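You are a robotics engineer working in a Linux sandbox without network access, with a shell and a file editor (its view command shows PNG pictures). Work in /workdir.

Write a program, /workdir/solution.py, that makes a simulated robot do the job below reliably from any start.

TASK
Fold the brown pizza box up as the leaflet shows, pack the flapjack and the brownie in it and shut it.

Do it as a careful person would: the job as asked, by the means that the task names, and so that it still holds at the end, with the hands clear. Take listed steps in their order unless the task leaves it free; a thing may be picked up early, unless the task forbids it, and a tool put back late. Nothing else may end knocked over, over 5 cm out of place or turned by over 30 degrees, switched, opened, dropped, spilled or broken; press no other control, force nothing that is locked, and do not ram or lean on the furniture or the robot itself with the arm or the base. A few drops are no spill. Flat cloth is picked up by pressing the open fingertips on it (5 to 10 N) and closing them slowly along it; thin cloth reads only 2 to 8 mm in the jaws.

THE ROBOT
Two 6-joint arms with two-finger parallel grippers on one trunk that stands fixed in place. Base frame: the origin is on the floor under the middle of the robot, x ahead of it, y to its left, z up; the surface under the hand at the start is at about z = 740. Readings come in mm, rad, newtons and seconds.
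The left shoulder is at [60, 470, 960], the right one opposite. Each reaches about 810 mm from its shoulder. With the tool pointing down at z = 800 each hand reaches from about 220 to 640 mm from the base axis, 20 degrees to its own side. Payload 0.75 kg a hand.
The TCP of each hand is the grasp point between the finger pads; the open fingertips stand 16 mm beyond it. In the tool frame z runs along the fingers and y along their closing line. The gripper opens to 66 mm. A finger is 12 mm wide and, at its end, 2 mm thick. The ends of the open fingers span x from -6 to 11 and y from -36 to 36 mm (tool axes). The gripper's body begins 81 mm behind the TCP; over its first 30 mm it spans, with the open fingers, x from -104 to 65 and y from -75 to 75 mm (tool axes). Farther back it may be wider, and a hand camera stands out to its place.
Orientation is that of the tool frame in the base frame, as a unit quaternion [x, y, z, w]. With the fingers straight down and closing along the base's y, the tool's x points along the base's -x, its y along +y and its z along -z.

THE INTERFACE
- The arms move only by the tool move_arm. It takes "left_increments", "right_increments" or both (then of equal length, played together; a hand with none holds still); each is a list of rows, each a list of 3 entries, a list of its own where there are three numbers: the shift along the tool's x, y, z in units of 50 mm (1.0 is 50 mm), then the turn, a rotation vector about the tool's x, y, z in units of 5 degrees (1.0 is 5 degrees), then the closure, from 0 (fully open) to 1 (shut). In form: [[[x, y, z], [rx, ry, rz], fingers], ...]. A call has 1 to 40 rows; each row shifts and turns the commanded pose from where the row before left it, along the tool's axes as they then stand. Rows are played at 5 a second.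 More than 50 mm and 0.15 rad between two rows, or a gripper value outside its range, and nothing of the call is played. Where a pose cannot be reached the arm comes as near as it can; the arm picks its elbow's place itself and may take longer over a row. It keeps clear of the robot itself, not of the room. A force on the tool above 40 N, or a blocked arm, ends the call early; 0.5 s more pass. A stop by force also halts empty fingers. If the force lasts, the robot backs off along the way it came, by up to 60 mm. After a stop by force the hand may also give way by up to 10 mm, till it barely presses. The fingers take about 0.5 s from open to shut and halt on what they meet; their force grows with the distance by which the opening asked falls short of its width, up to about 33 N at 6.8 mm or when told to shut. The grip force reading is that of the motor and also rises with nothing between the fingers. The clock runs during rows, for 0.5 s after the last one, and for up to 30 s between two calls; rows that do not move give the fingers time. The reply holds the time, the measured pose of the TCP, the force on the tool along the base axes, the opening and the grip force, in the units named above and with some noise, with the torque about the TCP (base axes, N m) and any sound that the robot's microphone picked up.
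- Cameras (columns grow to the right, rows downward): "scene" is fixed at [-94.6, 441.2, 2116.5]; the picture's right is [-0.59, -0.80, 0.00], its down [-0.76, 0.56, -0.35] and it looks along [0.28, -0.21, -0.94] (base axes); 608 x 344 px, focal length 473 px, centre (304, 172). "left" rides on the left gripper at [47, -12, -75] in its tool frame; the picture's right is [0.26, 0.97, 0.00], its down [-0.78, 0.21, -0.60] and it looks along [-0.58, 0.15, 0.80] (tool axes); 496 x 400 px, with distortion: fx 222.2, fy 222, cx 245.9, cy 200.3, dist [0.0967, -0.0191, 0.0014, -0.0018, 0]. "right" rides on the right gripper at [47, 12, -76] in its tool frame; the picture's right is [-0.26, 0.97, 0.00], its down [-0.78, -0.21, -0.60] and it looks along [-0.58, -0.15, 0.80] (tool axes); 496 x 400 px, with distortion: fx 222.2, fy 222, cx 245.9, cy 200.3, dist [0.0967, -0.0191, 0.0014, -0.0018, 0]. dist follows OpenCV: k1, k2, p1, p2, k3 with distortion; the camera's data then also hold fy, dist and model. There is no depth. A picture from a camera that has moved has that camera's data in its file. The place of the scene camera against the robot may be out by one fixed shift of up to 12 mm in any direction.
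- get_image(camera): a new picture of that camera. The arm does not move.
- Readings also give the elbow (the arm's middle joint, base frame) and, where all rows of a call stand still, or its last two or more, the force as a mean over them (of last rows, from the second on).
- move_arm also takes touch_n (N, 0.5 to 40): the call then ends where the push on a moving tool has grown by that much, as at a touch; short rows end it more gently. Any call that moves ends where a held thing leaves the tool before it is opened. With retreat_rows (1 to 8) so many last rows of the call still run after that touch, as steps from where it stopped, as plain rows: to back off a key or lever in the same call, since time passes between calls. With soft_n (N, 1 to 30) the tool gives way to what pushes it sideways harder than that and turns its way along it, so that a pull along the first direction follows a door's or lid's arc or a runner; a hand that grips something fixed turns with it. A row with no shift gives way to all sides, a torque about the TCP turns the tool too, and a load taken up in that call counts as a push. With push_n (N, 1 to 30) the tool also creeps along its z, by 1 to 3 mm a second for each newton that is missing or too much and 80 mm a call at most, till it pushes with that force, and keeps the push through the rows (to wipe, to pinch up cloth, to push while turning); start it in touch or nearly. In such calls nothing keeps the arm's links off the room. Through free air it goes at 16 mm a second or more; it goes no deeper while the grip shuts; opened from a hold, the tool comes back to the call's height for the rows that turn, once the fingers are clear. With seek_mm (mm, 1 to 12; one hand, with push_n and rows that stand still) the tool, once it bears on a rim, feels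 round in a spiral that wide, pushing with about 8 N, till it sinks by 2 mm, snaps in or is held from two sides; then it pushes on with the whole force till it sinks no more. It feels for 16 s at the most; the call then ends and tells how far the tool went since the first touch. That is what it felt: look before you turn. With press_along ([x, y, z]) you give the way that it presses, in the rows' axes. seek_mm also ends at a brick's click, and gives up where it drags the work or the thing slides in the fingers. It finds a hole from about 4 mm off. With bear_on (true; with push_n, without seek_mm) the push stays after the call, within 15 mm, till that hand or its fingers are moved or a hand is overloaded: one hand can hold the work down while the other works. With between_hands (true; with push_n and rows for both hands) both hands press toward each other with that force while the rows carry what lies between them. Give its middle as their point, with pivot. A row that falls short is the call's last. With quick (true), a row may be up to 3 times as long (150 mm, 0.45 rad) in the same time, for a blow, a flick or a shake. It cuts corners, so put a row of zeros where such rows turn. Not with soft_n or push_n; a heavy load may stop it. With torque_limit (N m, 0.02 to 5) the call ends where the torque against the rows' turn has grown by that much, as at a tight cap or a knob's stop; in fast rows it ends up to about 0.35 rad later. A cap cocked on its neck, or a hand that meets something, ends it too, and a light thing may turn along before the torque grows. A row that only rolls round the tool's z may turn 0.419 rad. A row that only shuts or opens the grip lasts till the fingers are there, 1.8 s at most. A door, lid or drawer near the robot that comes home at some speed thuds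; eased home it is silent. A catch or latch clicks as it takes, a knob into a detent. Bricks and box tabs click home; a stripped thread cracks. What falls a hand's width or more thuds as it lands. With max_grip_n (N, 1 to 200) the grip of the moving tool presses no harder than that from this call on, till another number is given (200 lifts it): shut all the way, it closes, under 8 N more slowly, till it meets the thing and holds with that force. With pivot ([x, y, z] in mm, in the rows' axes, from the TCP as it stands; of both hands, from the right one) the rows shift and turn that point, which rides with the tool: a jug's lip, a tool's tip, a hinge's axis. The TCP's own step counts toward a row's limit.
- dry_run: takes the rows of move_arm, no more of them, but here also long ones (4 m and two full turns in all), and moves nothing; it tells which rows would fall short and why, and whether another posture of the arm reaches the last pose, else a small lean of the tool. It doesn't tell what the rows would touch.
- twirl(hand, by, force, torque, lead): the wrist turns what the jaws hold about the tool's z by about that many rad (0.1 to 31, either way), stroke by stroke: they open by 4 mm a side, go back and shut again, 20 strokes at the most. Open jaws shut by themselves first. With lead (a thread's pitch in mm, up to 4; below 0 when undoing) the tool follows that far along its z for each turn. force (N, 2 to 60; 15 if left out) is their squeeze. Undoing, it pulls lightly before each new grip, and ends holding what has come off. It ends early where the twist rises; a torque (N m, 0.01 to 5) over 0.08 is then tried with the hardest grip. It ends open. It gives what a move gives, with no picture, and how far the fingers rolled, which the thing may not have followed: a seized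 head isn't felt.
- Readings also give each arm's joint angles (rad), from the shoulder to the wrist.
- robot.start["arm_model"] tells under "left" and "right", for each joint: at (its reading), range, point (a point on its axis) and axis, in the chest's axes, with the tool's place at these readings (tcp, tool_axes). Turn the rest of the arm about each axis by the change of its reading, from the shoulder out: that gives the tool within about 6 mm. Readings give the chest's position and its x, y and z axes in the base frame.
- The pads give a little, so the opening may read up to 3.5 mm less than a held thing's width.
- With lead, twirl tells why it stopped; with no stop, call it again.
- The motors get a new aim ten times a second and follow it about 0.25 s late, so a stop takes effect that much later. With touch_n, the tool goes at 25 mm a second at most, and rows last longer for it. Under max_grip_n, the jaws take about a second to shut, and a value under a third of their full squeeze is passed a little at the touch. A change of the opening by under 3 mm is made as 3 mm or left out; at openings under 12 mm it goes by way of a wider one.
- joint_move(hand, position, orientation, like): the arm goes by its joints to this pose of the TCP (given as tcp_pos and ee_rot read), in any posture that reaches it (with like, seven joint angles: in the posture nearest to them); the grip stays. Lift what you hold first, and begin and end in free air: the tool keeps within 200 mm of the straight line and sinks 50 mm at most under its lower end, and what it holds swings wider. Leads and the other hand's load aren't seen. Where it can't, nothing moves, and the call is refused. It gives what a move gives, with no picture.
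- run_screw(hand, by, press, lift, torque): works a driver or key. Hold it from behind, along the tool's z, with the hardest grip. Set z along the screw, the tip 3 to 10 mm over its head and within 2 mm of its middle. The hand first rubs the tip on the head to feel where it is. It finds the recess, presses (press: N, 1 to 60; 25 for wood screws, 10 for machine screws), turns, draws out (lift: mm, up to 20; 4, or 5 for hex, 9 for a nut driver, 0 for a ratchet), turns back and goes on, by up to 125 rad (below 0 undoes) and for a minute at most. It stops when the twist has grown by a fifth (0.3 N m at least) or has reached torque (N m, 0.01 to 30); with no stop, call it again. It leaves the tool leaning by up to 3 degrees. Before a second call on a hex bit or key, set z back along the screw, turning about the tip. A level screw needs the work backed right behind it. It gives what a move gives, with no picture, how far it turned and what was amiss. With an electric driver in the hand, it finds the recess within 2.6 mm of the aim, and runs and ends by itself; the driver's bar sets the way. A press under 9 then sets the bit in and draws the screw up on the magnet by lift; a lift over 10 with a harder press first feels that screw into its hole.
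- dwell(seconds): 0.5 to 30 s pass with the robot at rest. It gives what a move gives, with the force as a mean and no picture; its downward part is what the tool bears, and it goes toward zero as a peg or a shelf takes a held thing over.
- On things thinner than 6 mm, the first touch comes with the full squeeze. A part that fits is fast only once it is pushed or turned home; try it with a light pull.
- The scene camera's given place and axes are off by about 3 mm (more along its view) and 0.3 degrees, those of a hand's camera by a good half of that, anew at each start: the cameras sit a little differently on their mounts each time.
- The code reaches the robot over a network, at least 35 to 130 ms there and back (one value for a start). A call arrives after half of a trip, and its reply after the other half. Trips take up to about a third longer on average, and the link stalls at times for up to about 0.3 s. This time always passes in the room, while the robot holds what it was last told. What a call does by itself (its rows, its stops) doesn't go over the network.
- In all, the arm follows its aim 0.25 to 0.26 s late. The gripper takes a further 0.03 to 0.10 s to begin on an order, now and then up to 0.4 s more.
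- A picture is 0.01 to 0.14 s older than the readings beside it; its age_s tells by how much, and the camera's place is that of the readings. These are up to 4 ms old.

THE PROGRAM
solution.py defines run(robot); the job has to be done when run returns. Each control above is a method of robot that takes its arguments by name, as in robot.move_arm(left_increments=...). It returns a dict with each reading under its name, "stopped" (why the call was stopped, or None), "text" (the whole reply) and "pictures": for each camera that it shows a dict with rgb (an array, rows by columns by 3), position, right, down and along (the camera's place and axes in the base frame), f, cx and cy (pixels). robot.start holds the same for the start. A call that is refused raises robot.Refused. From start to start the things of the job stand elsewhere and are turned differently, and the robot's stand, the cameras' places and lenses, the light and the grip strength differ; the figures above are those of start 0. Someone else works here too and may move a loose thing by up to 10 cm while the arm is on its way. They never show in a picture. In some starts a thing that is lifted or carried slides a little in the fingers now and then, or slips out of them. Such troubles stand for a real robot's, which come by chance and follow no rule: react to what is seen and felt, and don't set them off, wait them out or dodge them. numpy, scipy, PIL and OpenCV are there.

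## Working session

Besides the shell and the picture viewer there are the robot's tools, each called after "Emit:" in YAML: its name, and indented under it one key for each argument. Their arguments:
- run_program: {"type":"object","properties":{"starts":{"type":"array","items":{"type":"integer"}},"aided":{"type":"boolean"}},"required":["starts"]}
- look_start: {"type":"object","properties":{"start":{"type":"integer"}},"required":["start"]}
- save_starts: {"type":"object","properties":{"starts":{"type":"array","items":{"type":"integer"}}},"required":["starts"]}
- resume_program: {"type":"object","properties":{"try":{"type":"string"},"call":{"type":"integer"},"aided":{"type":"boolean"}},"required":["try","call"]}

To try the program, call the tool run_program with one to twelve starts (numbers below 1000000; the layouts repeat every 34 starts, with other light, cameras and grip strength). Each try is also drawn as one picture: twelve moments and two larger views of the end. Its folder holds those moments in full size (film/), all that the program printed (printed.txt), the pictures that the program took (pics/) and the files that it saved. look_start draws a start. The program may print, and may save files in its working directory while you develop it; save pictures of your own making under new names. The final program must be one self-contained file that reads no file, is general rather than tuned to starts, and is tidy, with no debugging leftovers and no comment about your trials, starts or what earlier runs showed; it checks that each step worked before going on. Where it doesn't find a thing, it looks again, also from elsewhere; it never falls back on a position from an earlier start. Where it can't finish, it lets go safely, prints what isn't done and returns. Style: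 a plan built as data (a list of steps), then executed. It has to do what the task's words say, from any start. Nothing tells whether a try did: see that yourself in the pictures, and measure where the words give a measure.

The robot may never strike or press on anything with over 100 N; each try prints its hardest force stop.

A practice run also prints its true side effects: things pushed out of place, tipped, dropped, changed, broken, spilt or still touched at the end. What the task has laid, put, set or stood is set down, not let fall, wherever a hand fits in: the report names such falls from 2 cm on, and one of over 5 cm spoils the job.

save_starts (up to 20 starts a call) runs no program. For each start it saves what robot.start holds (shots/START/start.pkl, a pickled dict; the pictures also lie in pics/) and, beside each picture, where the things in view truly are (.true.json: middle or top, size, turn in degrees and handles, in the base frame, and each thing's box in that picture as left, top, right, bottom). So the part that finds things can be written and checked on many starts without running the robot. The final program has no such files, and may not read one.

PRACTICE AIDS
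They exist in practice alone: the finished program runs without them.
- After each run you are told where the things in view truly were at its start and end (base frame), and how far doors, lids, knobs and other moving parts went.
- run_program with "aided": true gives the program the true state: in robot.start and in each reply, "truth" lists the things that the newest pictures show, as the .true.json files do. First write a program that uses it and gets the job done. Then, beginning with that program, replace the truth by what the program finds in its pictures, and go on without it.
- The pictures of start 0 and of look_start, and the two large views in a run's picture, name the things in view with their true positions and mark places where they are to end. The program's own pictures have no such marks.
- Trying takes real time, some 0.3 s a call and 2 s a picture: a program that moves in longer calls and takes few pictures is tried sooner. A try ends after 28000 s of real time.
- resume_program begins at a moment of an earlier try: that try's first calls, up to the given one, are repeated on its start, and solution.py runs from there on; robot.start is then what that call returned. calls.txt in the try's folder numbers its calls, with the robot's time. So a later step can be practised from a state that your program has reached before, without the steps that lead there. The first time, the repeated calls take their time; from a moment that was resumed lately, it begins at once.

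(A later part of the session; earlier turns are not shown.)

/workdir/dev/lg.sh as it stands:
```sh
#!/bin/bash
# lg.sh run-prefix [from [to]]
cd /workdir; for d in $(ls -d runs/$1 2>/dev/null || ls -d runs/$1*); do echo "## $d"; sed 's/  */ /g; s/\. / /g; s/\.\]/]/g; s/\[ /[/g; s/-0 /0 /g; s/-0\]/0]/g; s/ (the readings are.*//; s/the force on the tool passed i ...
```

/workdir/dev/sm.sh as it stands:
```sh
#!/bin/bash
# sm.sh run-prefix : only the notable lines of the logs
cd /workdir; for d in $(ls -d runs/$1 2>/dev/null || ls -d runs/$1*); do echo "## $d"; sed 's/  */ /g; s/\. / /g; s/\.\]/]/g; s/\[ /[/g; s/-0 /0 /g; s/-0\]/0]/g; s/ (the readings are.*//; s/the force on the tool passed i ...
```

Emit:
run_program:
  starts: [62,63,64,65,66,67,69,72,75,79,81,83]
  aided: true

```text
start 62: the program ran to its end; ended at 1354 s after 442 calls; force stops 0; side effects: none; picture: runs/078_start62/film.png
truly, at the start (base frame, mm): brown pizza box middle [430.0, 242.0, 741.0], turned 18.0 degrees; flapjack middle [257.0, -177.0, 748.0], turned -92.0 degrees; brown pizza box inside top [429.0, 244.0, 743.0], turned 18.0 degrees; brownie middle [427.0, -96.0, 748.0], turned -170.0 degrees; brown pizza box left front ear middle [358.0, 94.0, 741.0], turned to -0.0 degrees (shut 90.0, open 0.0); brown pizza box left side middle [320.0, 206.0, 741.0], turned to 0.0 degrees (shut 90.0, open 0.0); brown pizza box inner wall middle [488.0, 68.0, 741.0], turned to -0.0 degrees (shut 90.0, open 0.0); brown pizza box wall top middle [478.0, 98.0, 741.0], turned to -0.0 degrees (shut 90.0, open 0.0); brown pizza box front wall middle [468.0, 128.0, 741.0], turned to -0.0 degrees (shut 90.0, open 0.0); brown pizza box left back ear middle [283.0, 317.0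, 741.0], turned to 0.0 degrees (shut 90.0, open 0.0); brown pizza box back wall middle [391.0, 356.0, 741.0], turned to -0.0 degrees (shut 90.0, open 0.0); brown pizza box right side middle [539.0, 279.0, 741.0], turned to -0.0 degrees (shut 90.0, open 0.0); brown pizza box right front ear middle [576.0, 167.0, 741.0], turned to -0.0 degrees (shut 90.0, open 0.0); brown pizza box right back ear middle [501.0, 390.0, 741.0], turned to 0.0 degrees (shut 90.0, open 0.0); brown pizza box left lid wing middle [255.0, 436.0, 741.0], turned to 0.0 degrees (shut 90.0, open 0.0); brown pizza box lid middle [355.0, 466.0, 741.0], turned to 0.0 degrees (shut 90.0, open 0.0)
truly, at the end (base frame, mm): 
truly, parts that move: brown pizza box left front ear turns from 90 (shut) to 0 (open) degrees: -0 at the start, -52.9 to 150.8 on the way, 89.6 at the end; brown pizza box left side turns from 90 (shut) to 0 (open) degrees: 0 at the start, 0 to 153.2 on the way, 90.2 at the end; brown pizza box inner wall turns from 90 (shut) to 0 (open) degrees: -0 at the start, -0 to 99.7 on the way, 97.5 at the end; brown pizza box wall top turns from 90 (shut) to 0 (open) degrees: -0 at the start, -0.2 to 98.6 on the way, 81.7 at the end; brown pizza box front wall turns from 90 (shut) to 0 (open) degrees: -0 at the start, -1.2 to 90.5 on the way, 89.6 at the end; brown pizza box left back ear turns from 90 (shut) to 0 (open) degrees: 0 at the start, -52.9 to 150 on the way, 89.5 at the end; brown pizza box back wall turns from 90 (shut) to 0 (open) degrees: -0 at the start, -1 to 90.4 on the way, 87.9 at the end; brown pizza box right side turns from 90 (shut) to 0 (open) degrees: -0 at the start, -0 to 159.5 on the way, 91.2 at the end

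start 63: the program ran to its end; ended at 1333 s after 447 calls; force stops 0; side effects: none; picture: runs/078_start63/film.png
truly, at the start (base frame, mm): brown pizza box middle [302.0, -12.0, 741.0], turned 31.0 degrees; flapjack middle [264.0, -317.0, 748.0], turned 109.0 degrees; brown pizza box inside top [301.0, -10.0, 743.0], turned 31.0 degrees; brownie middle [488.0, -258.0, 748.0], turned -17.0 degrees; brown pizza box left side middle [204.0, -72.0, 741.0], turned to 0.0 degrees (shut 90.0, open 0.0); brown pizza box back wall middle [240.0, 91.0, 741.0], turned to -0.0 degrees (shut 90.0, open 0.0); brown pizza box inner wall middle [398.0, -169.0, 741.0], turned to -0.0 degrees (shut 90.0, open 0.0); brown pizza box right side middle [401.0, 48.0, 741.0], turned to -0.0 degrees (shut 90.0, open 0.0); brown pizza box front wall middle [365.0, -114.0, 741.0], turned to -0.0 degrees (shut 90.0, open 0.0); brown pizza box wall top middle [381.0, -142.0, 741.0], turned to -0.0 degrees (shut 90.0, open 0.0); brown pizza box right back ear middle [339.0, 149.0, 741.0], turned to 0.0 degrees (shut 90.0, open 0.0); brown pizza box left front ear middle [265.0, -172.0, 741.0], turned to -0.0 degrees (shut 90.0, open 0.0); brown pizza box right front ear middle [462.0, -52.0, 741.0], turned to -0.0 degrees (shut 90.0, open 0.0); brown pizza box lid middle [180.0, 189.0, 741.0], turned to -0.0 degrees (shut 90.0, open 0.0); brown pizza box right lid wing middle [267.0, 247.0, 741.0], turned to 0.0 degrees (shut 90.0, open 0.0)
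truly, at the end (base frame, mm): 
truly, parts that move: brown pizza box left side turns from 90 (shut) to 0 (open) degrees: 0 at the start, 0 to 152.4 on the way, 91.2 at the end; brown pizza box back wall turns from 90 (shut) to 0 (open) degrees: -0 at the start, -0.8 to 90.4 on the way, 87.9 at the end; brown pizza box inner wall turns from 90 (shut) to 0 (open) degrees: -0 at the start, -0 to 100.4 on the way, 98.5 at the end; brown pizza box right side turns from 90 (shut) to 0 (open) degrees: -0 at the start, -0 to 158.8 on the way, 91 at the end; brown pizza box front wall turns from 90 (shut) to 0 (open) degrees: -0 at the start, -0.3 to 90.6 on the way, 89.6 at the end; brown pizza box wall top turns from 90 (shut) to 0 (open) degrees: -0 at the start, -0.2 to 98.7 on the way, 80.7 at the end; brown pizza box right back ear turns from 90 (shut) to 0 (open) degrees: 0 at the start, -71.2 to 151.6 on the way, 89.5 at the end; brown pizza box left front ear turns from 90 (shut) to 0 (open) degrees: -0 at the start, -50 to 151.1 on the way, 89.6 at the end

start 64: the program ran to its end; ended at 1350 s after 436 calls; force stops 0; side effects: none; picture: runs/078_start64/film.png
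truly, at the start (base frame, mm): brown pizza box middle [336.0, 120.0, 741.0], turned -13.0 degrees; flapjack middle [332.0, -333.0, 748.0], turned 157.0 degrees; brown pizza box inside top [337.0, 122.0, 743.0], turned -13.0 degrees; brownie middle [516.0, -157.0, 748.0], turned 83.0 degrees; brown pizza box inner wall middle [294.0, -58.0, 741.0], turned to -0.0 degrees (shut 90.0, open 0.0); brown pizza box wall top middle [302.0, -28.0, 741.0], turned to -0.0 degrees (shut 90.0, open 0.0); brown pizza box right front ear middle [421.0, -20.0, 741.0], turned to -0.0 degrees (shut 90.0, open 0.0); brown pizza box left side middle [224.0, 147.0, 741.0], turned to 0.0 degrees (shut 90.0, open 0.0); brown pizza box front wall middle [309.0, 3.0, 741.0], turned to -0.0 degrees (shut 90.0, open 0.0); brown pizza box left front ear middle [198.0, 32.0, 741.0], turned to -0.0 degrees (shut 90.0, open 0.0); brown pizza box left back ear middle [251.0, 261.0, 741.0], turned to 0.0 degrees (shut 90.0, open 0.0); brown pizza box back wall middle [364.0, 238.0, 741.0], turned to -0.0 degrees (shut 90.0, open 0.0); brown pizza box right side middle [449.0, 94.0, 741.0], turned to -0.0 degrees (shut 90.0, open 0.0); brown pizza box right back ear middle [475.0, 209.0, 741.0], turned to 0.0 degrees (shut 90.0, open 0.0); brown pizza box lid middle [390.0, 349.0, 741.0], turned to 0.0 degrees (shut 90.0, open 0.0); brown pizza box left lid wing middle [290.0, 377.0, 741.0], turned to 0.0 degrees (shut 90.0, open 0.0)
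truly, at the end (base frame, mm): 
truly, parts that move: brown pizza box inner wall turns from 90 (shut) to 0 (open) degrees: -0 at the start, -0 to 109.8 on the way, 98.7 at the end; brown pizza box wall top turns from 90 (shut) to 0 (open) degrees: -0 at the start, -0.1 to 98.2 on the way, 80.5 at the end; brown pizza box right front ear turns from 90 (shut) to 0 (open) degrees: -0 at the start, -74.7 to 149.9 on the way, 89.6 at the end; brown pizza box left side turns from 90 (shut) to 0 (open) degrees: 0 at the start, 0 to 153.8 on the way, 89.8 at the end; brown pizza box front wall turns from 90 (shut) to 0 (open) degrees: -0 at the start, -1.4 to 90.5 on the way, 89.6 at the end; brown pizza box left front ear turns from 90 (shut) to 0 (open) degrees: -0 at the start, -54.9 to 150.2 on the way, 89.6 at the end; brown pizza box left back ear turns from 90 (shut) to 0 (open) degrees: 0 at the start, -54.9 to 145.3 on the way, 89.5 at the end; brown pizza box back wall turns from 90 (shut) to 0 (open) degrees: -0 at the start, -0.7 to 90.4 on the way, 87.9 at the end
pack the brownie: a thing is not where it was

start 65: the program ran to its end; ended at 1494 s after 491 calls; force stops 0; side effects: none; picture: runs/078_start65/film.png
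truly, at the start (base frame, mm): brown pizza box middle [324.0, 270.0, 741.0], turned 69.0 degrees; flapjack middle [518.0, 56.0, 748.0], turned 14.0 degrees; brown pizza box inside top [323.0, 271.0, 743.0], turned 69.0 degrees; brownie middle [611.0, 117.0, 748.0], turned -174.0 degrees; brown pizza box right side middle [365.0, 378.0, 741.0], turned to -0.0 degrees (shut 90.0, open 0.0); brown pizza box right front ear middle [475.0, 336.0, 741.0], turned to -0.0 degrees (shut 90.0, open 0.0); leaflet middle [505.0, 596.0, 873.0], turned -46.0 degrees; brown pizza box right back ear middle [255.0, 419.0, 741.0], turned to 0.0 degrees (shut 90.0, open 0.0); brown pizza box front wall middle [437.0, 227.0, 741.0], turned to -0.0 degrees (shut 90.0, open 0.0); brown pizza box wall top middle [466.0, 216.0, 741.0], turned to -0.0 degrees (shut 90.0, open 0.0); brown pizza box back wall middle [212.0, 313.0, 741.0], turned to -0.0 degrees (shut 90.0, open 0.0); brown pizza box inner wall middle [496.0, 205.0, 741.0], turned to -0.0 degrees (shut 90.0, open 0.0); brown pizza box left side middle [283.0, 162.0, 741.0], turned to 0.0 degrees (shut 90.0, open 0.0); brown pizza box left front ear middle [393.0, 121.0, 741.0], turned to -0.0 degrees (shut 90.0, open 0.0); brown pizza box right lid wing middle [138.0, 453.0, 741.0], turned to 0.0 degrees (shut 90.0, open 0.0); brown pizza box left back ear middle [173.0, 204.0, 741.0], turned to 0.0 degrees (shut 90.0, open 0.0)
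truly, at the end (base frame, mm): leaflet middle [505.0, 596.0, 873.0], turned -46.0 degrees
truly, parts that move: brown pizza box right side turns from 90 (shut) to 0 (open) degrees: -0 at the start, -0 to 155.9 on the way, 90.6 at the end; brown pizza box right front ear turns from 90 (shut) to 0 (open) degrees: -0 at the start, -61.7 to 148 on the way, 89.6 at the end; brown pizza box right back ear turns from 90 (shut) to 0 (open) degrees: 0 at the start, -61.7 to 151.3 on the way, 89.5 at the end; brown pizza box front wall turns from 90 (shut) to 0 (open) degrees: -0 at the start, -1.4 to 90.5 on the way, 89.6 at the end; brown pizza box wall top turns from 90 (shut) to 0 (open) degrees: -0 at the start, -0.3 to 98.6 on the way, 82.7 at the end; brown pizza box back wall turns from 90 (shut) to 0 (open) degrees: -0 at the start, -1.5 to 90.4 on the way, 87.9 at the end; brown pizza box inner wall turns from 90 (shut) to 0 (open) degrees: -0 at the start, -0 to 98.4 on the way, 96.6 at the end; brown pizza box left side turns from 90 (shut) to 0 (open) degrees: 0 at the start, 0 to 152.6 on the way, 91.1 at the end
pack the brownie: the left hand has no bar in it

start 66: the program ran to its end; ended at 1360 s after 475 calls; force stops 0; side effects: none; picture: runs/078_start66/film.png
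truly, at the start (base frame, mm): brown pizza box middle [263.0, 238.0, 741.0], turned 41.0 degrees; flapjack middle [357.0, -34.0, 748.0], turned -137.0 degrees; brown pizza box inside top [262.0, 239.0, 743.0], turned 41.0 degrees; brownie middle [496.0, 30.0, 748.0], turned -174.0 degrees; brown pizza box right side middle [350.0, 314.0, 741.0], turned to -0.0 degrees (shut 90.0, open 0.0); brown pizza box right back ear middle [273.0, 402.0, 741.0], turned to 0.0 degrees (shut 90.0, open 0.0); leaflet middle [408.0, 540.0, 873.0], turned -47.0 degrees; brown pizza box right front ear middle [427.0, 225.0, 741.0], turned to -0.0 degrees (shut 90.0, open 0.0); brown pizza box back wall middle [184.0, 329.0, 741.0], turned to -0.0 degrees (shut 90.0, open 0.0); brown pizza box inner wall middle [384.0, 100.0, 741.0], turned to -0.0 degrees (shut 90.0, open 0.0); brown pizza box left front ear middle [254.0, 74.0, 741.0], turned to -0.0 degrees (shut 90.0, open 0.0); brown pizza box front wall middle [342.0, 147.0, 741.0], turned to -0.0 degrees (shut 90.0, open 0.0); brown pizza box wall top middle [363.0, 123.0, 741.0], turned to -0.0 degrees (shut 90.0, open 0.0); brown pizza box right lid wing middle [185.0, 487.0, 741.0], turned to 0.0 degrees (shut 90.0, open 0.0); brown pizza box left side middle [177.0, 162.0, 741.0], turned to 0.0 degrees (shut 90.0, open 0.0); brown pizza box lid middle [109.0, 415.0, 741.0], turned to 0.0 degrees (shut 90.0, open 0.0)
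truly, at the end (base frame, mm): leaflet middle [408.0, 540.0, 873.0], turned -47.0 degrees
truly, parts that move: brown pizza box right side turns from 90 (shut) to 0 (open) degrees: -0 at the start, -0 to 158 on the way, 91.1 at the end; brown pizza box right back ear turns from 90 (shut) to 0 (open) degrees: 0 at the start, -68.3 to 151.2 on the way, 89.5 at the end; brown pizza box right front ear turns from 90 (shut) to 0 (open) degrees: -0 at the start, -68.3 to 150.9 on the way, 89.6 at the end; brown pizza box back wall turns from 90 (shut) to 0 (open) degrees: -0 at the start, -1.2 to 90.4 on the way, 87.9 at the end; brown pizza box inner wall turns from 90 (shut) to 0 (open) degrees: -0 at the start, -0 to 110.4 on the way, 97.9 at the end; brown pizza box left front ear turns from 90 (shut) to 0 (open) degrees: -0 at the start, -58.7 to 150.2 on the way, 89.6 at the end; brown pizza box front wall turns from 90 (shut) to 0 (open) degrees: -0 at the start, -0.8 to 90.5 on the way, 89.6 at the end; brown pizza box wall top turns from 90 (shut) to 0 (open) degrees: -0 at the start, -0.2 to 97.8 on the way, 81.3 at the end
pack the brownie: a thing is not where it was

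start 67: the program did not end by itself; ended at 83 s after 32 calls; force stops 0; side effects: none; picture: runs/078_start67/film.png
truly, at the start (base frame, mm): brown pizza box middle [415.0, 46.0, 741.0], turned 20.0 degrees; flapjack middle [325.0, -251.0, 748.0], turned -125.0 degrees; brown pizza box inside top [414.0, 48.0, 743.0], turned 20.0 degrees; brownie middle [436.0, -408.0, 748.0], turned -123.0 degrees; brown pizza box left side middle [306.0, 7.0, 741.0], turned to 0.0 degrees (shut 90.0, open 0.0); brown pizza box left back ear middle [266.0, 118.0, 741.0], turned to 0.0 degrees (shut 90.0, open 0.0); brown pizza box inner wall middle [477.0, -126.0, 741.0], turned to -0.0 degrees (shut 90.0, open 0.0); brown pizza box back wall middle [374.0, 159.0, 741.0], turned to -0.0 degrees (shut 90.0, open 0.0); brown pizza box wall top middle [467.0, -97.0, 741.0], turned to -0.0 degrees (shut 90.0, open 0.0); brown pizza box left front ear middle [347.0, -103.0, 741.0], turned to -0.0 degrees (shut 90.0, open 0.0); brown pizza box left lid wing middle [235.0, 235.0, 741.0], turned to 0.0 degrees (shut 90.0, open 0.0); brown pizza box front wall middle [456.0, -67.0, 741.0], turned to -0.0 degrees (shut 90.0, open 0.0); brown pizza box lid middle [334.0, 268.0, 741.0], turned to 0.0 degrees (shut 90.0, open 0.0); brown pizza box right back ear middle [483.0, 196.0, 741.0], turned to 0.0 degrees (shut 90.0, open 0.0); brown pizza box right side middle [523.0, 86.0, 741.0], turned to -0.0 degrees (shut 90.0, open 0.0); brown pizza box right front ear middle [563.0, -25.0, 741.0], turned to -0.0 degrees (shut 90.0, open 0.0)
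truly, at the end (base frame, mm): brown pizza box middle [415.0, 46.0, 741.0], turned 20.0 degrees; flapjack middle [325.0, -251.0, 748.0], turned -125.0 degrees; brown pizza box inside top [414.0, 48.0, 743.0], turned 20.0 degrees; brownie middle [436.0, -408.0, 748.0], turned -123.0 degrees
truly, parts that move: brown pizza box left side turns from 90 (shut) to 0 (open) degrees: 0 at the start, 0 to 0 on the way, 0 at the end; brown pizza box left back ear turns from 90 (shut) to 0 (open) degrees: 0 at the start, 0 to 0 on the way, 0 at the end; brown pizza box inner wall turns from 90 (shut) to 0 (open) degrees: -0 at the start, -0 to -0 on the way, -0 at the end; brown pizza box back wall turns from 90 (shut) to 0 (open) degrees: -0 at the start, -0 to -0 on the way, -0 at the end; brown pizza box wall top turns from 90 (shut) to 0 (open) degrees: -0 at the start, -0 to -0 on the way, -0 at the end; brown pizza box left front ear turns from 90 (shut) to 0 (open) degrees: -0 at the start, -0 to -0 on the way, -0 at the end; brown pizza box left lid wing turns from 90 (shut) to 0 (open) degrees: 0 at the start, 0 to 0 on the way, 0 at the end; brown pizza box front wall turns from 90 (shut) to 0 (open) degrees: -0 at the start, -0 to -0 on the way, -0 at the end

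start 69: the program ran to its end; ended at 1474 s after 491 calls; force stops 0; side effects: none; picture: runs/078_start69/film.png
truly, at the start (base frame, mm): brown pizza box middle [353.0, 118.0, 741.0], turned 39.0 degrees; flapjack middle [399.0, -146.0, 748.0], turned -160.0 degrees; brown pizza box inside top [352.0, 120.0, 743.0], turned 39.0 degrees; brownie middle [634.0, 119.0, 748.0], turned 34.0 degrees; brown pizza box left front ear middle [338.0, -46.0, 741.0], turned to -0.0 degrees (shut 90.0, open 0.0); brown pizza box front wall middle [429.0, 25.0, 741.0], turned to -0.0 degrees (shut 90.0, open 0.0); brown pizza box wall top middle [449.0, 0.0, 741.0], turned to -0.0 degrees (shut 90.0, open 0.0); brown pizza box inner wall middle [469.0, -24.0, 741.0], turned to -0.0 degrees (shut 90.0, open 0.0); brown pizza box left side middle [264.0, 45.0, 741.0], turned to 0.0 degrees (shut 90.0, open 0.0); brown pizza box back wall middle [277.0, 211.0, 741.0], turned to -0.0 degrees (shut 90.0, open 0.0); brown pizza box right side middle [442.0, 191.0, 741.0], turned to -0.0 degrees (shut 90.0, open 0.0); brown pizza box left back ear middle [190.0, 137.0, 741.0], turned to 0.0 degrees (shut 90.0, open 0.0); brown pizza box right back ear middle [368.0, 282.0, 741.0], turned to 0.0 degrees (shut 90.0, open 0.0); brown pizza box right front ear middle [517.0, 100.0, 741.0], turned to -0.0 degrees (shut 90.0, open 0.0); brown pizza box lid middle [205.0, 301.0, 741.0], turned to 0.0 degrees (shut 90.0, open 0.0); brown pizza box right lid wing middle [283.0, 369.0, 741.0], turned to 0.0 degrees (shut 90.0, open 0.0)
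truly, at the end (base frame, mm): leaflet middle [513.0, 435.0, 873.0], turned -45.0 degrees
truly, parts that move: brown pizza box left front ear turns from 90 (shut) to 0 (open) degrees: -0 at the start, -56.8 to 151.4 on the way, 89.6 at the end; brown pizza box front wall turns from 90 (shut) to 0 (open) degrees: -0 at the start, -0.4 to 90.5 on the way, 89.6 at the end; brown pizza box wall top turns from 90 (shut) to 0 (open) degrees: -0 at the start, -0 to 98.4 on the way, 80.2 at the end; brown pizza box inner wall turns from 90 (shut) to 0 (open) degrees: -0 at the start, -0 to 100.5 on the way, 98.9 at the end; brown pizza box left side turns from 90 (shut) to 0 (open) degrees: 0 at the start, 0 to 154.3 on the way, 90.8 at the end; brown pizza box back wall turns from 90 (shut) to 0 (open) degrees: -0 at the start, -1.2 to 90.4 on the way, 87.8 at the end; brown pizza box right side turns from 90 (shut) to 0 (open) degrees: -0 at the start, -0 to 158.2 on the way, 90.7 at the end; brown pizza box left back ear turns from 90 (shut) to 0 (open) degrees: 0 at the start, -56.8 to 147.5 on the way, 89.5 at the end
fold up the right wall: the finger rode over the edge

start 72: the program ran to its end; ended at 411 s after 156 calls; force stops 0; side effects: none; picture: runs/078_start72/film.png
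truly, at the start (base frame, mm): brown pizza box middle [280.0, 250.0, 741.0], turned 51.0 degrees; flapjack middle [490.0, -105.0, 748.0], turned -140.0 degrees; brown pizza box inside top [279.0, 251.0, 743.0], turned 51.0 degrees; brownie middle [586.0, 55.0, 748.0], turned 27.0 degrees; leaflet middle [476.0, 475.0, 873.0], turned -44.0 degrees; brown pizza box right side middle [353.0, 339.0, 741.0], turned to -0.0 degrees (shut 90.0, open 0.0); brown pizza box right front ear middle [444.0, 264.0, 741.0], turned to -0.0 degrees (shut 90.0, open 0.0); brown pizza box right back ear middle [262.0, 413.0, 741.0], turned to 0.0 degrees (shut 90.0, open 0.0); brown pizza box front wall middle [373.0, 174.0, 741.0], turned to -0.0 degrees (shut 90.0, open 0.0); brown pizza box wall top middle [398.0, 153.0, 741.0], turned to -0.0 degrees (shut 90.0, open 0.0); brown pizza box inner wall middle [422.0, 134.0, 741.0], turned to -0.0 degrees (shut 90.0, open 0.0); brown pizza box back wall middle [187.0, 326.0, 741.0], turned to -0.0 degrees (shut 90.0, open 0.0); brown pizza box right lid wing middle [161.0, 482.0, 741.0], turned to 0.0 degrees (shut 90.0, open 0.0)
truly, at the end (base frame, mm): brown pizza box middle [335.0, 189.0, 742.0], turned 53.0 degrees; flapjack middle [255.0, 745.0, 748.0], turned -150.0 degrees; brown pizza box inside top [334.0, 190.0, 743.0], turned 53.0 degrees; brownie middle [612.0, -155.0, 748.0], turned 90.0 degrees; leaflet middle [476.0, 475.0, 873.0], turned -44.0 degrees; brown pizza box right back ear middle [304.0, 337.0, 770.0], turned to -29.0 degrees (shut 90.0, open 0.0); brown pizza box right side middle [387.0, 257.0, 770.0], turned to 91.5 degrees (shut 90.0, open 0.0)
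truly, parts that move: brown pizza box right side turns from 90 (shut) to 0 (open) degrees: -0 at the start, -0 to 154.1 on the way, 91.5 at the end; brown pizza box right front ear turns from 90 (shut) to 0 (open) degrees: -0 at the start, -56 to -0 on the way, -29 at the end; brown pizza box right back ear turns from 90 (shut) to 0 (open) degrees: 0 at the start, -56 to 0 on the way, -29 at the end; brown pizza box front wall turns from 90 (shut) to 0 (open) degrees: -0 at the start, -0 to 0.1 on the way, 0 at the end; brown pizza box wall top turns from 90 (shut) to 0 (open) degrees: -0 at the start, -0 to -0 on the way, 0 at the end; brown pizza box inner wall turns from 90 (shut) to 0 (open) degrees: -0 at the start, -0 to -0 on the way, -0 at the end; brown pizza box back wall turns from 90 (shut) to 0 (open) degrees: -0 at the start, -0 to -0 on the way, -0 at the end; brown pizza box right lid wing turns from 90 (shut) to 0 (open) degrees: 0 at the start, 0 to 0 on the way, 0 at the end
fold up the left wall: a bar is in the way
fold up the left wall: a bar is in the way
fold up the left wall: a bar is in the way
fold up the left wall: a bar is in the way

start 75: the program ran to its end; ended at 1453 s after 508 calls; force stops 0; side effects: none; picture: runs/078_start75/film.png
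truly, at the start (base frame, mm): brown pizza box middle [288.0, 333.0, 741.0], turned 76.0 degrees; flapjack middle [506.0, -31.0, 748.0], turned -117.0 degrees; brown pizza box inside top [286.0, 333.0, 743.0], turned 76.0 degrees; brownie middle [658.0, 119.0, 748.0], turned -101.0 degrees; leaflet middle [513.0, 585.0, 873.0], turned -45.0 degrees; brown pizza box right side middle [315.0, 445.0, 741.0], turned to -0.0 degrees (shut 90.0, open 0.0); brown pizza box right front ear middle [430.0, 416.0, 741.0], turned to -0.0 degrees (shut 90.0, open 0.0); brown pizza box right back ear middle [201.0, 473.0, 741.0], turned to 0.0 degrees (shut 90.0, open 0.0); brown pizza box front wall middle [404.0, 304.0, 741.0], turned to -0.0 degrees (shut 90.0, open 0.0); brown pizza box wall top middle [435.0, 296.0, 741.0], turned to -0.0 degrees (shut 90.0, open 0.0); brown pizza box back wall middle [171.0, 362.0, 741.0], turned to -0.0 degrees (shut 90.0, open 0.0); brown pizza box inner wall middle [466.0, 289.0, 741.0], turned to -0.0 degrees (shut 90.0, open 0.0); brown pizza box left side middle [260.0, 221.0, 741.0], turned to 0.0 degrees (shut 90.0, open 0.0); brown pizza box left front ear middle [374.0, 193.0, 741.0], turned to -0.0 degrees (shut 90.0, open 0.0); brown pizza box left back ear middle [146.0, 250.0, 741.0], turned to 0.0 degrees (shut 90.0, open 0.0)
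truly, at the end (base frame, mm): leaflet middle [513.0, 585.0, 873.0], turned -45.0 degrees
truly, parts that move: brown pizza box right side turns from 90 (shut) to 0 (open) degrees: -0 at the start, -0 to 157.6 on the way, 89.7 at the end; brown pizza box right front ear turns from 90 (shut) to 0 (open) degrees: -0 at the start, -67.3 to 149.5 on the way, 89.6 at the end; brown pizza box right back ear turns from 90 (shut) to 0 (open) degrees: 0 at the start, -67.2 to 150.6 on the way, 89.6 at the end; brown pizza box front wall turns from 90 (shut) to 0 (open) degrees: -0 at the start, -0.9 to 90.4 on the way, 89.6 at the end; brown pizza box wall top turns from 90 (shut) to 0 (open) degrees: -0 at the start, -0.2 to 98.1 on the way, 81.9 at the end; brown pizza box back wall turns from 90 (shut) to 0 (open) degrees: -0 at the start, -1.1 to 90.4 on the way, 89.9 at the end; brown pizza box inner wall turns from 90 (shut) to 0 (open) degrees: -0 at the start, -0 to 99.6 on the way, 97.3 at the end; brown pizza box left side turns from 90 (shut) to 0 (open) degrees: 0 at the start, 0 to 147.9 on the way, 89.5 at the end
fold up the flap: the finger rode over the edge
shut the lid: a thing is not where it was

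start 79: the program ran to its end; ended at 1321 s after 490 calls; force stops 0; side effects: none; picture: runs/078_start79/film.png
truly, at the start (base frame, mm): brown pizza box middle [351.0, 260.0, 741.0], turned 69.0 degrees; flapjack middle [589.0, -71.0, 748.0], turned 7.0 degrees; brown pizza box inside top [349.0, 261.0, 743.0], turned 69.0 degrees; brownie middle [598.0, 106.0, 748.0], turned -87.0 degrees; brown pizza box right side middle [392.0, 367.0, 741.0], turned to -0.0 degrees (shut 90.0, open 0.0); brown pizza box back wall middle [239.0, 303.0, 741.0], turned to -0.0 degrees (shut 90.0, open 0.0); brown pizza box right back ear middle [283.0, 410.0, 741.0], turned to 0.0 degrees (shut 90.0, open 0.0); brown pizza box left side middle [309.0, 153.0, 741.0], turned to 0.0 degrees (shut 90.0, open 0.0); brown pizza box right front ear middle [502.0, 325.0, 741.0], turned to -0.0 degrees (shut 90.0, open 0.0); brown pizza box front wall middle [463.0, 217.0, 741.0], turned to -0.0 degrees (shut 90.0, open 0.0); brown pizza box left back ear middle [200.0, 195.0, 741.0], turned to 0.0 degrees (shut 90.0, open 0.0); brown pizza box lid middle [131.0, 345.0, 741.0], turned to 0.0 degrees (shut 90.0, open 0.0); brown pizza box right lid wing middle [166.0, 444.0, 741.0], turned to 0.0 degrees (shut 90.0, open 0.0); leaflet middle [492.0, 557.0, 873.0], turned -47.0 degrees; brown pizza box wall top middle [493.0, 205.0, 741.0], turned to -0.0 degrees (shut 90.0, open 0.0); brown pizza box left front ear middle [419.0, 110.0, 741.0], turned to -0.0 degrees (shut 90.0, open 0.0)
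truly, at the end (base frame, mm): leaflet middle [492.0, 557.0, 873.0], turned -47.0 degrees
truly, parts that move: brown pizza box right side turns from 90 (shut) to 0 (open) degrees: -0 at the start, -0 to 154.1 on the way, 90.2 at the end; brown pizza box back wall turns from 90 (shut) to 0 (open) degrees: -0 at the start, -0.7 to 90.4 on the way, 88.1 at the end; brown pizza box right back ear turns from 90 (shut) to 0 (open) degrees: 0 at the start, -55.9 to 150.7 on the way, 89.5 at the end; brown pizza box left side turns from 90 (shut) to 0 (open) degrees: 0 at the start, 0 to 149.4 on the way, 89.6 at the end; brown pizza box right front ear turns from 90 (shut) to 0 (open) degrees: -0 at the start, -55.9 to 149.3 on the way, 89.6 at the end; brown pizza box front wall turns from 90 (shut) to 0 (open) degrees: -0 at the start, -2.8 to 90.5 on the way, 89.6 at the end; brown pizza box left back ear turns from 90 (shut) to 0 (open) degrees: 0 at the start, -38.4 to 149.2 on the way, 89.5 at the end; brown pizza box lid turns from 90 (shut) to 0 (open) degrees: 0 at the start, -1.3 to 94.1 on the way, 94.1 at the end

start 81: the program ran to its end; ended at 1592 s after 529 calls; force stops 0; side effects: none; picture: runs/078_start81/film.png
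truly, at the start (base frame, mm): brown pizza box middle [356.0, 283.0, 741.0], turned 70.0 degrees; flapjack middle [552.0, -57.0, 748.0], turned 36.0 degrees; brown pizza box inside top [355.0, 283.0, 743.0], turned 70.0 degrees; brownie middle [621.0, 117.0, 748.0], turned 0.0 degrees; brown pizza box right side middle [396.0, 391.0, 741.0], turned to -0.0 degrees (shut 90.0, open 0.0); brown pizza box front wall middle [470.0, 242.0, 741.0], turned to -0.0 degrees (shut 90.0, open 0.0); brown pizza box right front ear middle [506.0, 351.0, 741.0], turned to -0.0 degrees (shut 90.0, open 0.0); leaflet middle [512.0, 528.0, 873.0], turned -42.0 degrees; brown pizza box wall top middle [499.0, 231.0, 741.0], turned to -0.0 degrees (shut 90.0, open 0.0); brown pizza box back wall middle [243.0, 324.0, 741.0], turned to -0.0 degrees (shut 90.0, open 0.0); brown pizza box left side middle [317.0, 174.0, 741.0], turned to 0.0 degrees (shut 90.0, open 0.0); brown pizza box right back ear middle [285.0, 431.0, 741.0], turned to 0.0 degrees (shut 90.0, open 0.0); brown pizza box inner wall middle [529.0, 220.0, 741.0], turned to -0.0 degrees (shut 90.0, open 0.0); brown pizza box left front ear middle [428.0, 134.0, 741.0], turned to -0.0 degrees (shut 90.0, open 0.0); brown pizza box left back ear middle [207.0, 215.0, 741.0], turned to 0.0 degrees (shut 90.0, open 0.0); brown pizza box lid middle [135.0, 363.0, 741.0], turned to 0.0 degrees (shut 90.0, open 0.0)
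truly, at the end (base frame, mm): leaflet middle [512.0, 528.0, 873.0], turned -42.0 degrees
truly, parts that move: brown pizza box right side turns from 90 (shut) to 0 (open) degrees: -0 at the start, -0 to 159.2 on the way, 89.9 at the end; brown pizza box front wall turns from 90 (shut) to 0 (open) degrees: -0 at the start, -3.8 to 90.5 on the way, 89.6 at the end; brown pizza box right front ear turns from 90 (shut) to 0 (open) degrees: -0 at the start, -72.5 to 152.9 on the way, 89.6 at the end; brown pizza box wall top turns from 90 (shut) to 0 (open) degrees: -0 at the start, -0.2 to 98.2 on the way, 81 at the end; brown pizza box back wall turns from 90 (shut) to 0 (open) degrees: -0 at the start, -0.9 to 90.4 on the way, 87.9 at the end; brown pizza box left side turns from 90 (shut) to 0 (open) degrees: 0 at the start, 0 to 153.9 on the way, 90.8 at the end; brown pizza box right back ear turns from 90 (shut) to 0 (open) degrees: 0 at the start, -72.5 to 150 on the way, 89.5 at the end; brown pizza box inner wall turns from 90 (shut) to 0 (open) degrees: -0 at the start, -0 to 100.3 on the way, 98.2 at the end
fold up the right wall: a thing is not where it was
pack the brownie: stopped in row 6 (left hand): the held thing left the tool; the commanded pose is now the measured one
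pack the brownie: stopped in row 19 (left hand): the held thing left the tool; the commanded pose is now the measured one

start 83: the program ran to its end; ended at 1608 s after 527 calls; force stops 0; side effects: none; picture: runs/078_start83/film.png
truly, at the start (base frame, mm): brown pizza box middle [369.0, 174.0, 741.0], turned 46.0 degrees; flapjack middle [570.0, -89.0, 748.0], turned -129.0 degrees; brown pizza box inside top [368.0, 175.0, 743.0], turned 46.0 degrees; brownie middle [635.0, 138.0, 748.0], turned -120.0 degrees; brown pizza box right side middle [449.0, 256.0, 741.0], turned to -0.0 degrees (shut 90.0, open 0.0); brown pizza box right back ear middle [364.0, 338.0, 741.0], turned to 0.0 degrees (shut 90.0, open 0.0); brown pizza box back wall middle [283.0, 257.0, 741.0], turned to -0.0 degrees (shut 90.0, open 0.0); leaflet middle [497.0, 471.0, 873.0], turned -41.0 degrees; brown pizza box left front ear middle [374.0, 9.0, 741.0], turned to -0.0 degrees (shut 90.0, open 0.0); brown pizza box left side middle [289.0, 91.0, 741.0], turned to 0.0 degrees (shut 90.0, open 0.0); brown pizza box right front ear middle [534.0, 175.0, 741.0], turned to -0.0 degrees (shut 90.0, open 0.0); brown pizza box right lid wing middle [270.0, 414.0, 741.0], turned to 0.0 degrees (shut 90.0, open 0.0); brown pizza box front wall middle [456.0, 90.0, 741.0], turned to -0.0 degrees (shut 90.0, open 0.0); brown pizza box left back ear middle [205.0, 172.0, 741.0], turned to 0.0 degrees (shut 90.0, open 0.0); brown pizza box lid middle [200.0, 337.0, 741.0], turned to 0.0 degrees (shut 90.0, open 0.0); brown pizza box wall top middle [479.0, 68.0, 741.0], turned to -0.0 degrees (shut 90.0, open 0.0)
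truly, at the end (base frame, mm): leaflet middle [497.0, 471.0, 873.0], turned -41.0 degrees
truly, parts that move: brown pizza box right side turns from 90 (shut) to 0 (open) degrees: -0 at the start, -0 to 157.8 on the way, 89.5 at the end; brown pizza box right back ear turns from 90 (shut) to 0 (open) degrees: 0 at the start, -68 to 151.3 on the way, 89.6 at the end; brown pizza box back wall turns from 90 (shut) to 0 (open) degrees: -0 at the start, -0.9 to 90.4 on the way, 90 at the end; brown pizza box left front ear turns from 90 (shut) to 0 (open) degrees: -0 at the start, -52.5 to 151.8 on the way, 89.6 at the end; brown pizza box left side turns from 90 (shut) to 0 (open) degrees: 0 at the start, 0 to 153.1 on the way, 90.8 at the end; brown pizza box right front ear turns from 90 (shut) to 0 (open) degrees: -0 at the start, -68.1 to 149 on the way, 89.6 at the end; brown pizza box right lid wing turns from 90 (shut) to 0 (open) degrees: 0 at the start, 0 to 158.4 on the way, 93 at the end; brown pizza box front wall turns from 90 (shut) to 0 (open) degrees: -0 at the start, -1 to 90.5 on the way, 89.6 at the end
fold up the right wing: the finger slipped off the edge
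```

```bash
cd /workdir; dev/sm.sh 078 14 | grep -v "heard"; cat /tmp/mockall.txt | cut -c1-200; cat runs/078_start67/printed.txt | tail; tail -3 runs/078_start67/calls.txt; cat runs/078_start67/log.txt | cut -c1-300
```

```text
## runs/078_start62
[411 1264s] == 14 shut the lid
[441 1354s] ALL DONE
[441 1354s] inspect err [1 -1 0] LS:94/90 FW:93/90 WT:63/82 BW:91/88 LID:88/94 lw:91/94 | 
slides 8 parks 1
## runs/078_start63
[262 771s] == 7 roll the inner wall over and lock it
[270 799s] STOPPED stopped in row 4 (right hand): the held thing left the tool; the commanded pose is now the measured one
[418 1241s] == 14 shut the lid
[446 1333s] ALL DONE
[446 1333s] inspect err [8 -4 0] RS:94/91 WT:64/81 BW:93/88 LID:86/94 | 
slides 7 parks 1
## runs/078_start64
[233 740s] == 7 roll the inner wall over and lock it
[251 796s] STOPPED stopped in row 4 (right hand): the held thing left the tool; the commanded pose is now the measured one
[371 1160s] == 13 pack the brownie
[375 1169s] TROUBLE in confirm: a thing is not where it was bx=494 by=-378
[406 1260s] == 14 shut the lid
[435 1350s] ALL DONE
[435 1350s] inspect err [-2 2 1] LS:94/90 FW:93/90 WT:62/80 LID:90/94 | 
slides 6 parks 1
## runs/078_start65
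[32 91s] == 0 fold up the right wall
[54 177s] nudge to [574 94 57] bx=569 by=102 byaw=-145
[269 821s] == 7 roll the inner wall over and lock it
[277 844s] STOPPED stopped in row 4 (right hand): the held thing left the tool; the commanded pose is now the measured one
[418 1256s] == 13 pack the brownie
[428 1298s] TROUBLE in lay_bar: the left hand has no bar in it 
[462 1404s] == 14 shut the lid
[490 1493s] ALL DONE
[490 1493s] inspect err [-2 -6 -1] RS:94/91 FW:95/90 WT:74/83 IW:100/97 LID:91/94 | 
slides 8 parks 2
## runs/078_start66
[253 738s] == 7 roll the inner wall over and lock it
[271 788s] STOPPED stopped in row 4 (right hand): the held thing left the tool; the commanded pose is now the measured one
[401 1140s] == 13 pack the brownie
[403 1149s] TROUBLE in confirm: a thing is not where it was bx=248 by=785
[422 1212s] nudge to [240 781 22] bx=235 by=787 byaw=-174
[445 1274s] == 14 shut the lid
[474 1360s] ALL DONE
[474 1360s] inspect err [1 -3 0] RS:94/91 FW:95/90 WT:62/81 IW:101/98 LID:89/93 lw:98/92 | 
slides 7 parks 2
## runs/078_start67

slides  parks 
## runs/078_start69
[33 92s] == 0 fold up the right wall
[74 207s] TROUBLE in perform: the finger rode over the edge 
[274 818s] == 7 roll the inner wall over and lock it
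[293 876s] STOPPED stopped in row 4 (right hand): the held thing left the tool; the commanded pose is now the measured one
[434 1311s] == 13 pack the brownie
[438 1325s] nudge to [583 80 37] bx=586 by=82
[461 1384s] == 14 shut the lid
[490 1473s] ALL DONE
[490 1473s] inspect err [1 -2 0] WT:62/80 lw:97/93 | 
slides 8 parks 2
## runs/078_start72
[143 382s] == 1 fold up the left wall
[143 382s] TROUBLE in prepare: a bar is in the way 
[146 389s] TROUBLE in prepare: a bar is in the way 
[149 396s] TROUBLE in prepare: a bar is in the way 
[152 403s] TROUBLE in prepare: a bar is in the way 
 raise Trouble(f'could not {step.title}')
<run_path>.Trouble: could not fold up the left wall
[155 410s] inspect err [3 -3 1] | 
slides 1 parks 5
## runs/078_start75
[279 819s] == 7 roll the inner wall over and lock it
[293 853s] STOPPED stopped in row 3 (right hand): the held thing left the tool; the commanded pose is now the measured one
[355 1028s] == 10 fold up the flap
[376 1078s] TROUBLE in perform: the finger rode over the edge 
[472 1351s] == 14 shut the lid
[475 1356s] TROUBLE in confirm: a thing is not where it was 
[507 1452s] ALL DONE
[507 1452s] inspect err [-4 -2 0] RS:93/90 FW:94/90 WT:51/82 IW:103/97 LID:89/92 | 
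slides 8 parks 2
## runs/078_start79
[33 100s] == 0 fold up the right wall
[37 145s] nudge to [555 -63 -29] fx=557 fy=-67 fyaw=-14
[461 1241s] == 14 shut the lid
[489 1320s] ALL DONE
[489 1320s] inspect err [-12 -5 1] LS:93/90 FW:93/90 WT:63/81 BW:91/88 LID:88/94 lw:88/91 | 
slides 8 parks 3
## runs/078_start81
[33 99s] == 0 fold up the right wall
[35 133s] TROUBLE in confirm: a thing is not where it was 
[47 166s] nudge to [528 -83 87] fx=528 fy=-90 fyaw=63
[89 279s] nudge to [595 109 36] bx=586 by=109 byaw=21
[288 870s] == 7 roll the inner wall over and lock it
[296 893s] STOPPED stopped in row 4 (right hand): the held thing left the tool; the commanded pose is now the measured one
[428 1285s] == 13 pack the brownie
[436 1307s] STOPPED stopped in row 6 (left hand): the held thing left the tool; the commanded pose is now the measured one
[436 1307s] TROUBLE in take_bar: stopped in row 6 (left hand): the held thing left the tool; the commanded pose is now the measured one bx=205 by=899 
[462 1387s] STOPPED stopped in row 19 (left hand): the held thing left the tool; the commanded pose is now the measured one
[462 1387s] TROUBLE in lay_bar: stopped in row 19 (left hand): the held thing left the tool; the commanded pose is now the measured one bx=232 by=845 
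[500 1505s] == 14 shut the lid
[528 1592s] ALL DONE
## runs/078_start83
[34 98s] == 0 fold up the right wall
[38 141s] nudge to [567 -122 86] fx=554 fy=-123 fyaw=-108
[257 811s] == 7 roll the inner wall over and lock it
[265 838s] STOPPED stopped in row 1 (right hand): the held thing left the tool; the commanded pose is now the measured one
[274 871s] == 8 fold up the right wing
[296 929s] TROUBLE in perform: the finger slipped off the edge 
[429 1334s] == 13 pack the brownie
[434 1351s] nudge to [642 150 80] bx=641 by=152 byaw=-116
[442 1380s] nudge to [633 134 43] bx=627 by=124
[450 1404s] nudge to [633 136 83] bx=636 by=145 byaw=-111
[489 1494s] == 14 shut the lid
[526 1607s] ALL DONE
[526 1607s] inspect err [6 -6 0] FW:93/90 WT:61/81 IW:101/98 LID:89/92 lw:91/93 | 
slides 8 parks 3
1 done cpu 93 robot 1096s calls 393 slide 7 park 2 nudge 1 TROUBLE 0
0 done cpu 115 robot 1125s calls 404 slide 6 park 4 nudge 0 TROUBLE 0
2 done cpu 795 robot 1010s calls 370 slide 5 park 2 nudge 0 TROUBLE 0
3 done cpu 774 robot 964s calls 356 slide 4 park 1 nudge 1 TROUBLE 0
fold up the right wall: the box did not get to its place
4 done cpu 117 robot 1519s calls 607 slide 10 park 19 nudge 1 TROUBLE 1
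     [204 412s]   TROUBLE in prepare: the box did not get to its place 
5 done cpu 162 robot 1048s calls 385 slide 5 park 3 nudge 0 TROUBLE 0
6 done cpu 138 robot 1028s calls 366 slide 5 park 1 nudge 0 TROUBLE 0
7 done cpu 110 robot 1137s calls 400 slide 8 park 2 nudge 0 TROUBLE 0
8 done cpu 108 robot 1185s calls 417 slide 9 park 3 nudge 1 TROUBLE 0
9 done cpu 113 robot 1063s calls 399 slide 7 park 3 nudge 0 TROUBLE 0
fold up the left wall: a bar is in the way
fold up the left wall: a bar is in the way
fold up the left wall: a bar is in the way
fold up the left wall: a bar is in the way
10 FAIL cpu 69 robot 159s calls 64 slide 0 park 2 nudge 1 TROUBLE 4
     [51 144s]   TROUBLE in prepare: a bar is in the way 
12 done cpu 98 robot 1000s calls 371 slide 6 park 1 nudge 0 TROUBLE 0
14 done cpu 103 robot 1085s calls 393 slide 5 park 4 nudge 0 TROUBLE 0
15 done cpu 88 robot 1229s calls 415 slide 9 park 2 nudge 2 TROUBLE 0
16 done cpu 146 robot 1099s calls 390 slide 6 park 3 nudge 0 TROUBLE 0
17 done cpu 148 robot 1084s calls 382 slide 6 park 2 nudge 1 TROUBLE 0
18 done cpu 105 robot 1085s calls 393 slide 5 park 4 nudge 0 TROUBLE 0
19 done cpu 108 robot 1034s calls 370 slide 5 park 2 nudge 0 TROUBLE 0
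21 done cpu 84 robot 1099s calls 388 slide 8 park 1 nudge 1 TROUBLE 0
20 done cpu 137 robot 1000s calls 359 slide 4 park 1 nudge 1 TROUBLE 0
23 done cpu 87 robot 1153s calls 402 slide 7 park 3 nudge 0 TROUBLE 0
22 done cpu 99 robot 1020s calls 374 slide 6 park 1 nudge 1 TROUBLE 0
25 done cpu 89 robot 1227s calls 431 slide 10 park 3 nudge 1 TROUBLE 0
24 done cpu 139 robot 988s calls 353 slide 4 park 1 nudge 0 TROUBLE 0
27 done cpu 86 robot 1190s calls 419 slide 10 park 2 nudge 0 TROUBLE 0
26 done cpu 159 robot 1054s calls 381 slide 6 park 2 nudge 0 TROUBLE 0
30 done cpu 109 robot 1032s calls 377 slide 7 park 1 nudge 0 TROUBLE 0
33 done cpu 171 robot 1052s calls 368 slide 7 park 0 nudge 0 TROUBLE 0
30 74.5 s move_arm
31 75.9 s move_arm
32 82.7 s dwell
[32 83s] survey err [ 3.  1. -1.]  [array([ 324., -251.,   54.]), array([ 435., -410.,   55.])] x=415 y=46 yaw=20 fx=325 fy=-251 fz=748 fyaw=-125 bx=436 by=-408 bz=748 byaw=-123
[32 83s] == 0 fold up the right wall
```

```bash
cd /workdir; dmesg 2>/dev/null | tail -5; cat /sys/fs/cgroup/memory.events /sys/fs/cgroup/memory.max /sys/fs/cgroup/memory.peak 2>/dev/null; free -m; dev/lg.sh 078_start72 | grep -v "confirm\| lag\|finger\|held" | head -50; echo; grep -v "confirm\| lag\|finger\|held" /tmp/mock/10/log.txt | head -20 | cut -c1-150; grep "park\|slide\|nudge" /tmp/mock/4/log.txt | head -24 | cut -c1-100
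```

```text
               total        used        free      shared  buff/cache   available
Mem:            3984         321        3726          13         121        3663
Swap:              0           0           0
## runs/078_start72
[22 50s] sync right [-5 -8 -2 1 0 0]
[32 82s] survey err [3 -2 0] [array([497., -112., 40]), array([595., 51., 28])] x=280 y=250 yaw=51 fx=490 fy=-105 fz=748 fyaw=-140 bx=586 by=55 bz=748 byaw=27
[32 82s] == 0 fold up the right wall
[33 115s] sync right [-3 -8 -4 1 0 0]
[40 123s] took w50.4 f4.6 fx=488 fz=792
[45 131s] laid fx=408 fy=-39 fz=748 fyaw=-150
[47 135s] park at [411 -41 30] True 
[54 149s] took w50.8 f2.7 fz=788
[60 166s] laid fx=255 fy=745 fz=748
[63 174s] park at [258 745 29] False 
[71 189s] took w46.4 f4.1 by=59 bz=779
[77 210s] laid bx=617 by=169 bz=748 byaw=90
[79 217s] park at [620 169 90] False 
[86 234s] took w47.2 f3.0 bx=611 by=173 bz=782 btilt=2
[91 243s] laid bx=409 by=-40 bz=748 btilt=0
[93 252s] park at [411 -40 91] True 
[101 270s] took w46.8 f3.4 bx=405 by=-46 bz=784
[102 272s] sync right [2 8 5 -1 0 0]
[106 280s] laid bx=612 by=-155 bz=748
[109 288s] park at [615 -158 90] False 
[109 288s] cannot-park [615 -158 90] False 
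[109 288s] cannot-park [615 -158 90] False 
[109 288s] cannot-park [615 -158 90] False 
[109 288s] slide [283 248 51] -> [340 180 59]
[114 308s] slid to [340 180 59] 
[118 318s] inspect err [2 -3 0] | 
[118 318s] cannot-park [615 -158 90] False 
[118 318s] cast left spare 9 at [339 188 53]
[143 382s] inspect err [3 -3 1] | 
[143 382s] == 1 fold up the left wall
[143 382s] cannot-park [615 -158 90] False 
[143 382s] TROUBLE in prepare: a bar is in the way 
[146 389s] inspect err [3 -3 1] | 
[146 389s] cannot-park [615 -158 90] False 
[146 389s] TROUBLE in prepare: a bar is in the way 
[149 396s] inspect err [3 -2 1] | 
[149 396s] cannot-park [615 -158 90] False 
[149 396s] TROUBLE in prepare: a bar is in the way 
[152 403s] inspect err [3 -3 1] | 
[152 403s] cannot-park [615 -158 90] False 
[152 403s] TROUBLE in prepare: a bar is in the way 
[155 410s] inspect err [3 -3 1] | 
FAILED Traceback (most recent call last):
 File "solution.py", line 2561, in run
 carry_out(rig, stations, plan); plan.pop(0)
 ~~~~~~~~~^^^^^^^^^^^^^^^^^^^^^
 File "solution.py", line 2433, in carry_out
 raise Trouble(f'could not {step.title}')
<run_path>.Trouble: could not fold up the left wall

[2 5s] survey [293. 221.  60.]  [array([ 467., -126.,   70.]), array([560.,  26.,  89.])] 
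[2 5s] == 0 fold up the right wall
[2 5s]   seek_bar [ 467. -126.   70.] 
[2 5s]   seek_bar [560.  26.  89.] 
[7 18s]   took w51 f0 
[12 25s]   laid 
[13 31s]   park at [410. -40.  60.] True 
[19 47s]   took w51 f0 
[26 71s]   laid 
[27 79s]   park at [230. 770.  60.] False 
[27 79s]   cannot-park [560.  26.  89.] False 
[27 79s]   cannot-park [560.  26.  89.] False 
[30 91s]   nudge to [569.  59.  38.] 
[30 91s]   seek_bar [569.  59.  38.] 
[30 91s]   cannot-park [569.  59.  38.] False 
[30 91s]   cannot-park [569.  59.  38.] False 
[30 91s]   cannot-park [569.  59.  38.] False 
[30 91s]   cast left spare 8 at [293. 221.  60.]
[51 144s]   inspect [293. 221.  60.] RS=89 rb=-30 rf=-30 | 
[51 144s] == 1 fold up the left wall
[13 24s]   park at [ 410.  -40. -150.] True 
[25 58s]   park at [ 260.  740. -150.] False 
[25 58s]   cannot-park [586.  55.  27.] False 
[25 58s]   cannot-park [586.  55.  27.] False 
[28 71s]   nudge to [524.  23.  27.] 
[39 91s]   park at [620. 170.  60.] False 
[50 112s]   park at [410. -40.  60.] True 
[61 134s]   park at [620. 170.  60.] False 
[72 155s]   park at [410. -40.  60.] True 
[83 177s]   park at [620. 170.  60.] False 
[94 198s]   park at [410. -40.  60.] True 
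[105 219s]   park at [620. 170.  60.] False 
[116 241s]   park at [410. -40.  60.] True 
[127 262s]   park at [620. 170.  60.] False 
[138 284s]   park at [410. -40.  60.] True 
[149 305s]   park at [620. 170.  60.] False 
[160 326s]   park at [410. -40.  60.] True 
[171 348s]   park at [620. 170.  60.] False 
[182 369s]   park at [410. -40.  60.] True 
[193 391s]   park at [620. 170.  60.] False 
[204 412s]   park at [410. -40.  60.] True 
[218 438s]   park at [620. 170.  60.] False 
[218 438s]   slide [278. 249.  52.] -> [300. 210.  59.]
[247 509s]   slide [302. 205.  59.] -> [460. -30.  27.]
```

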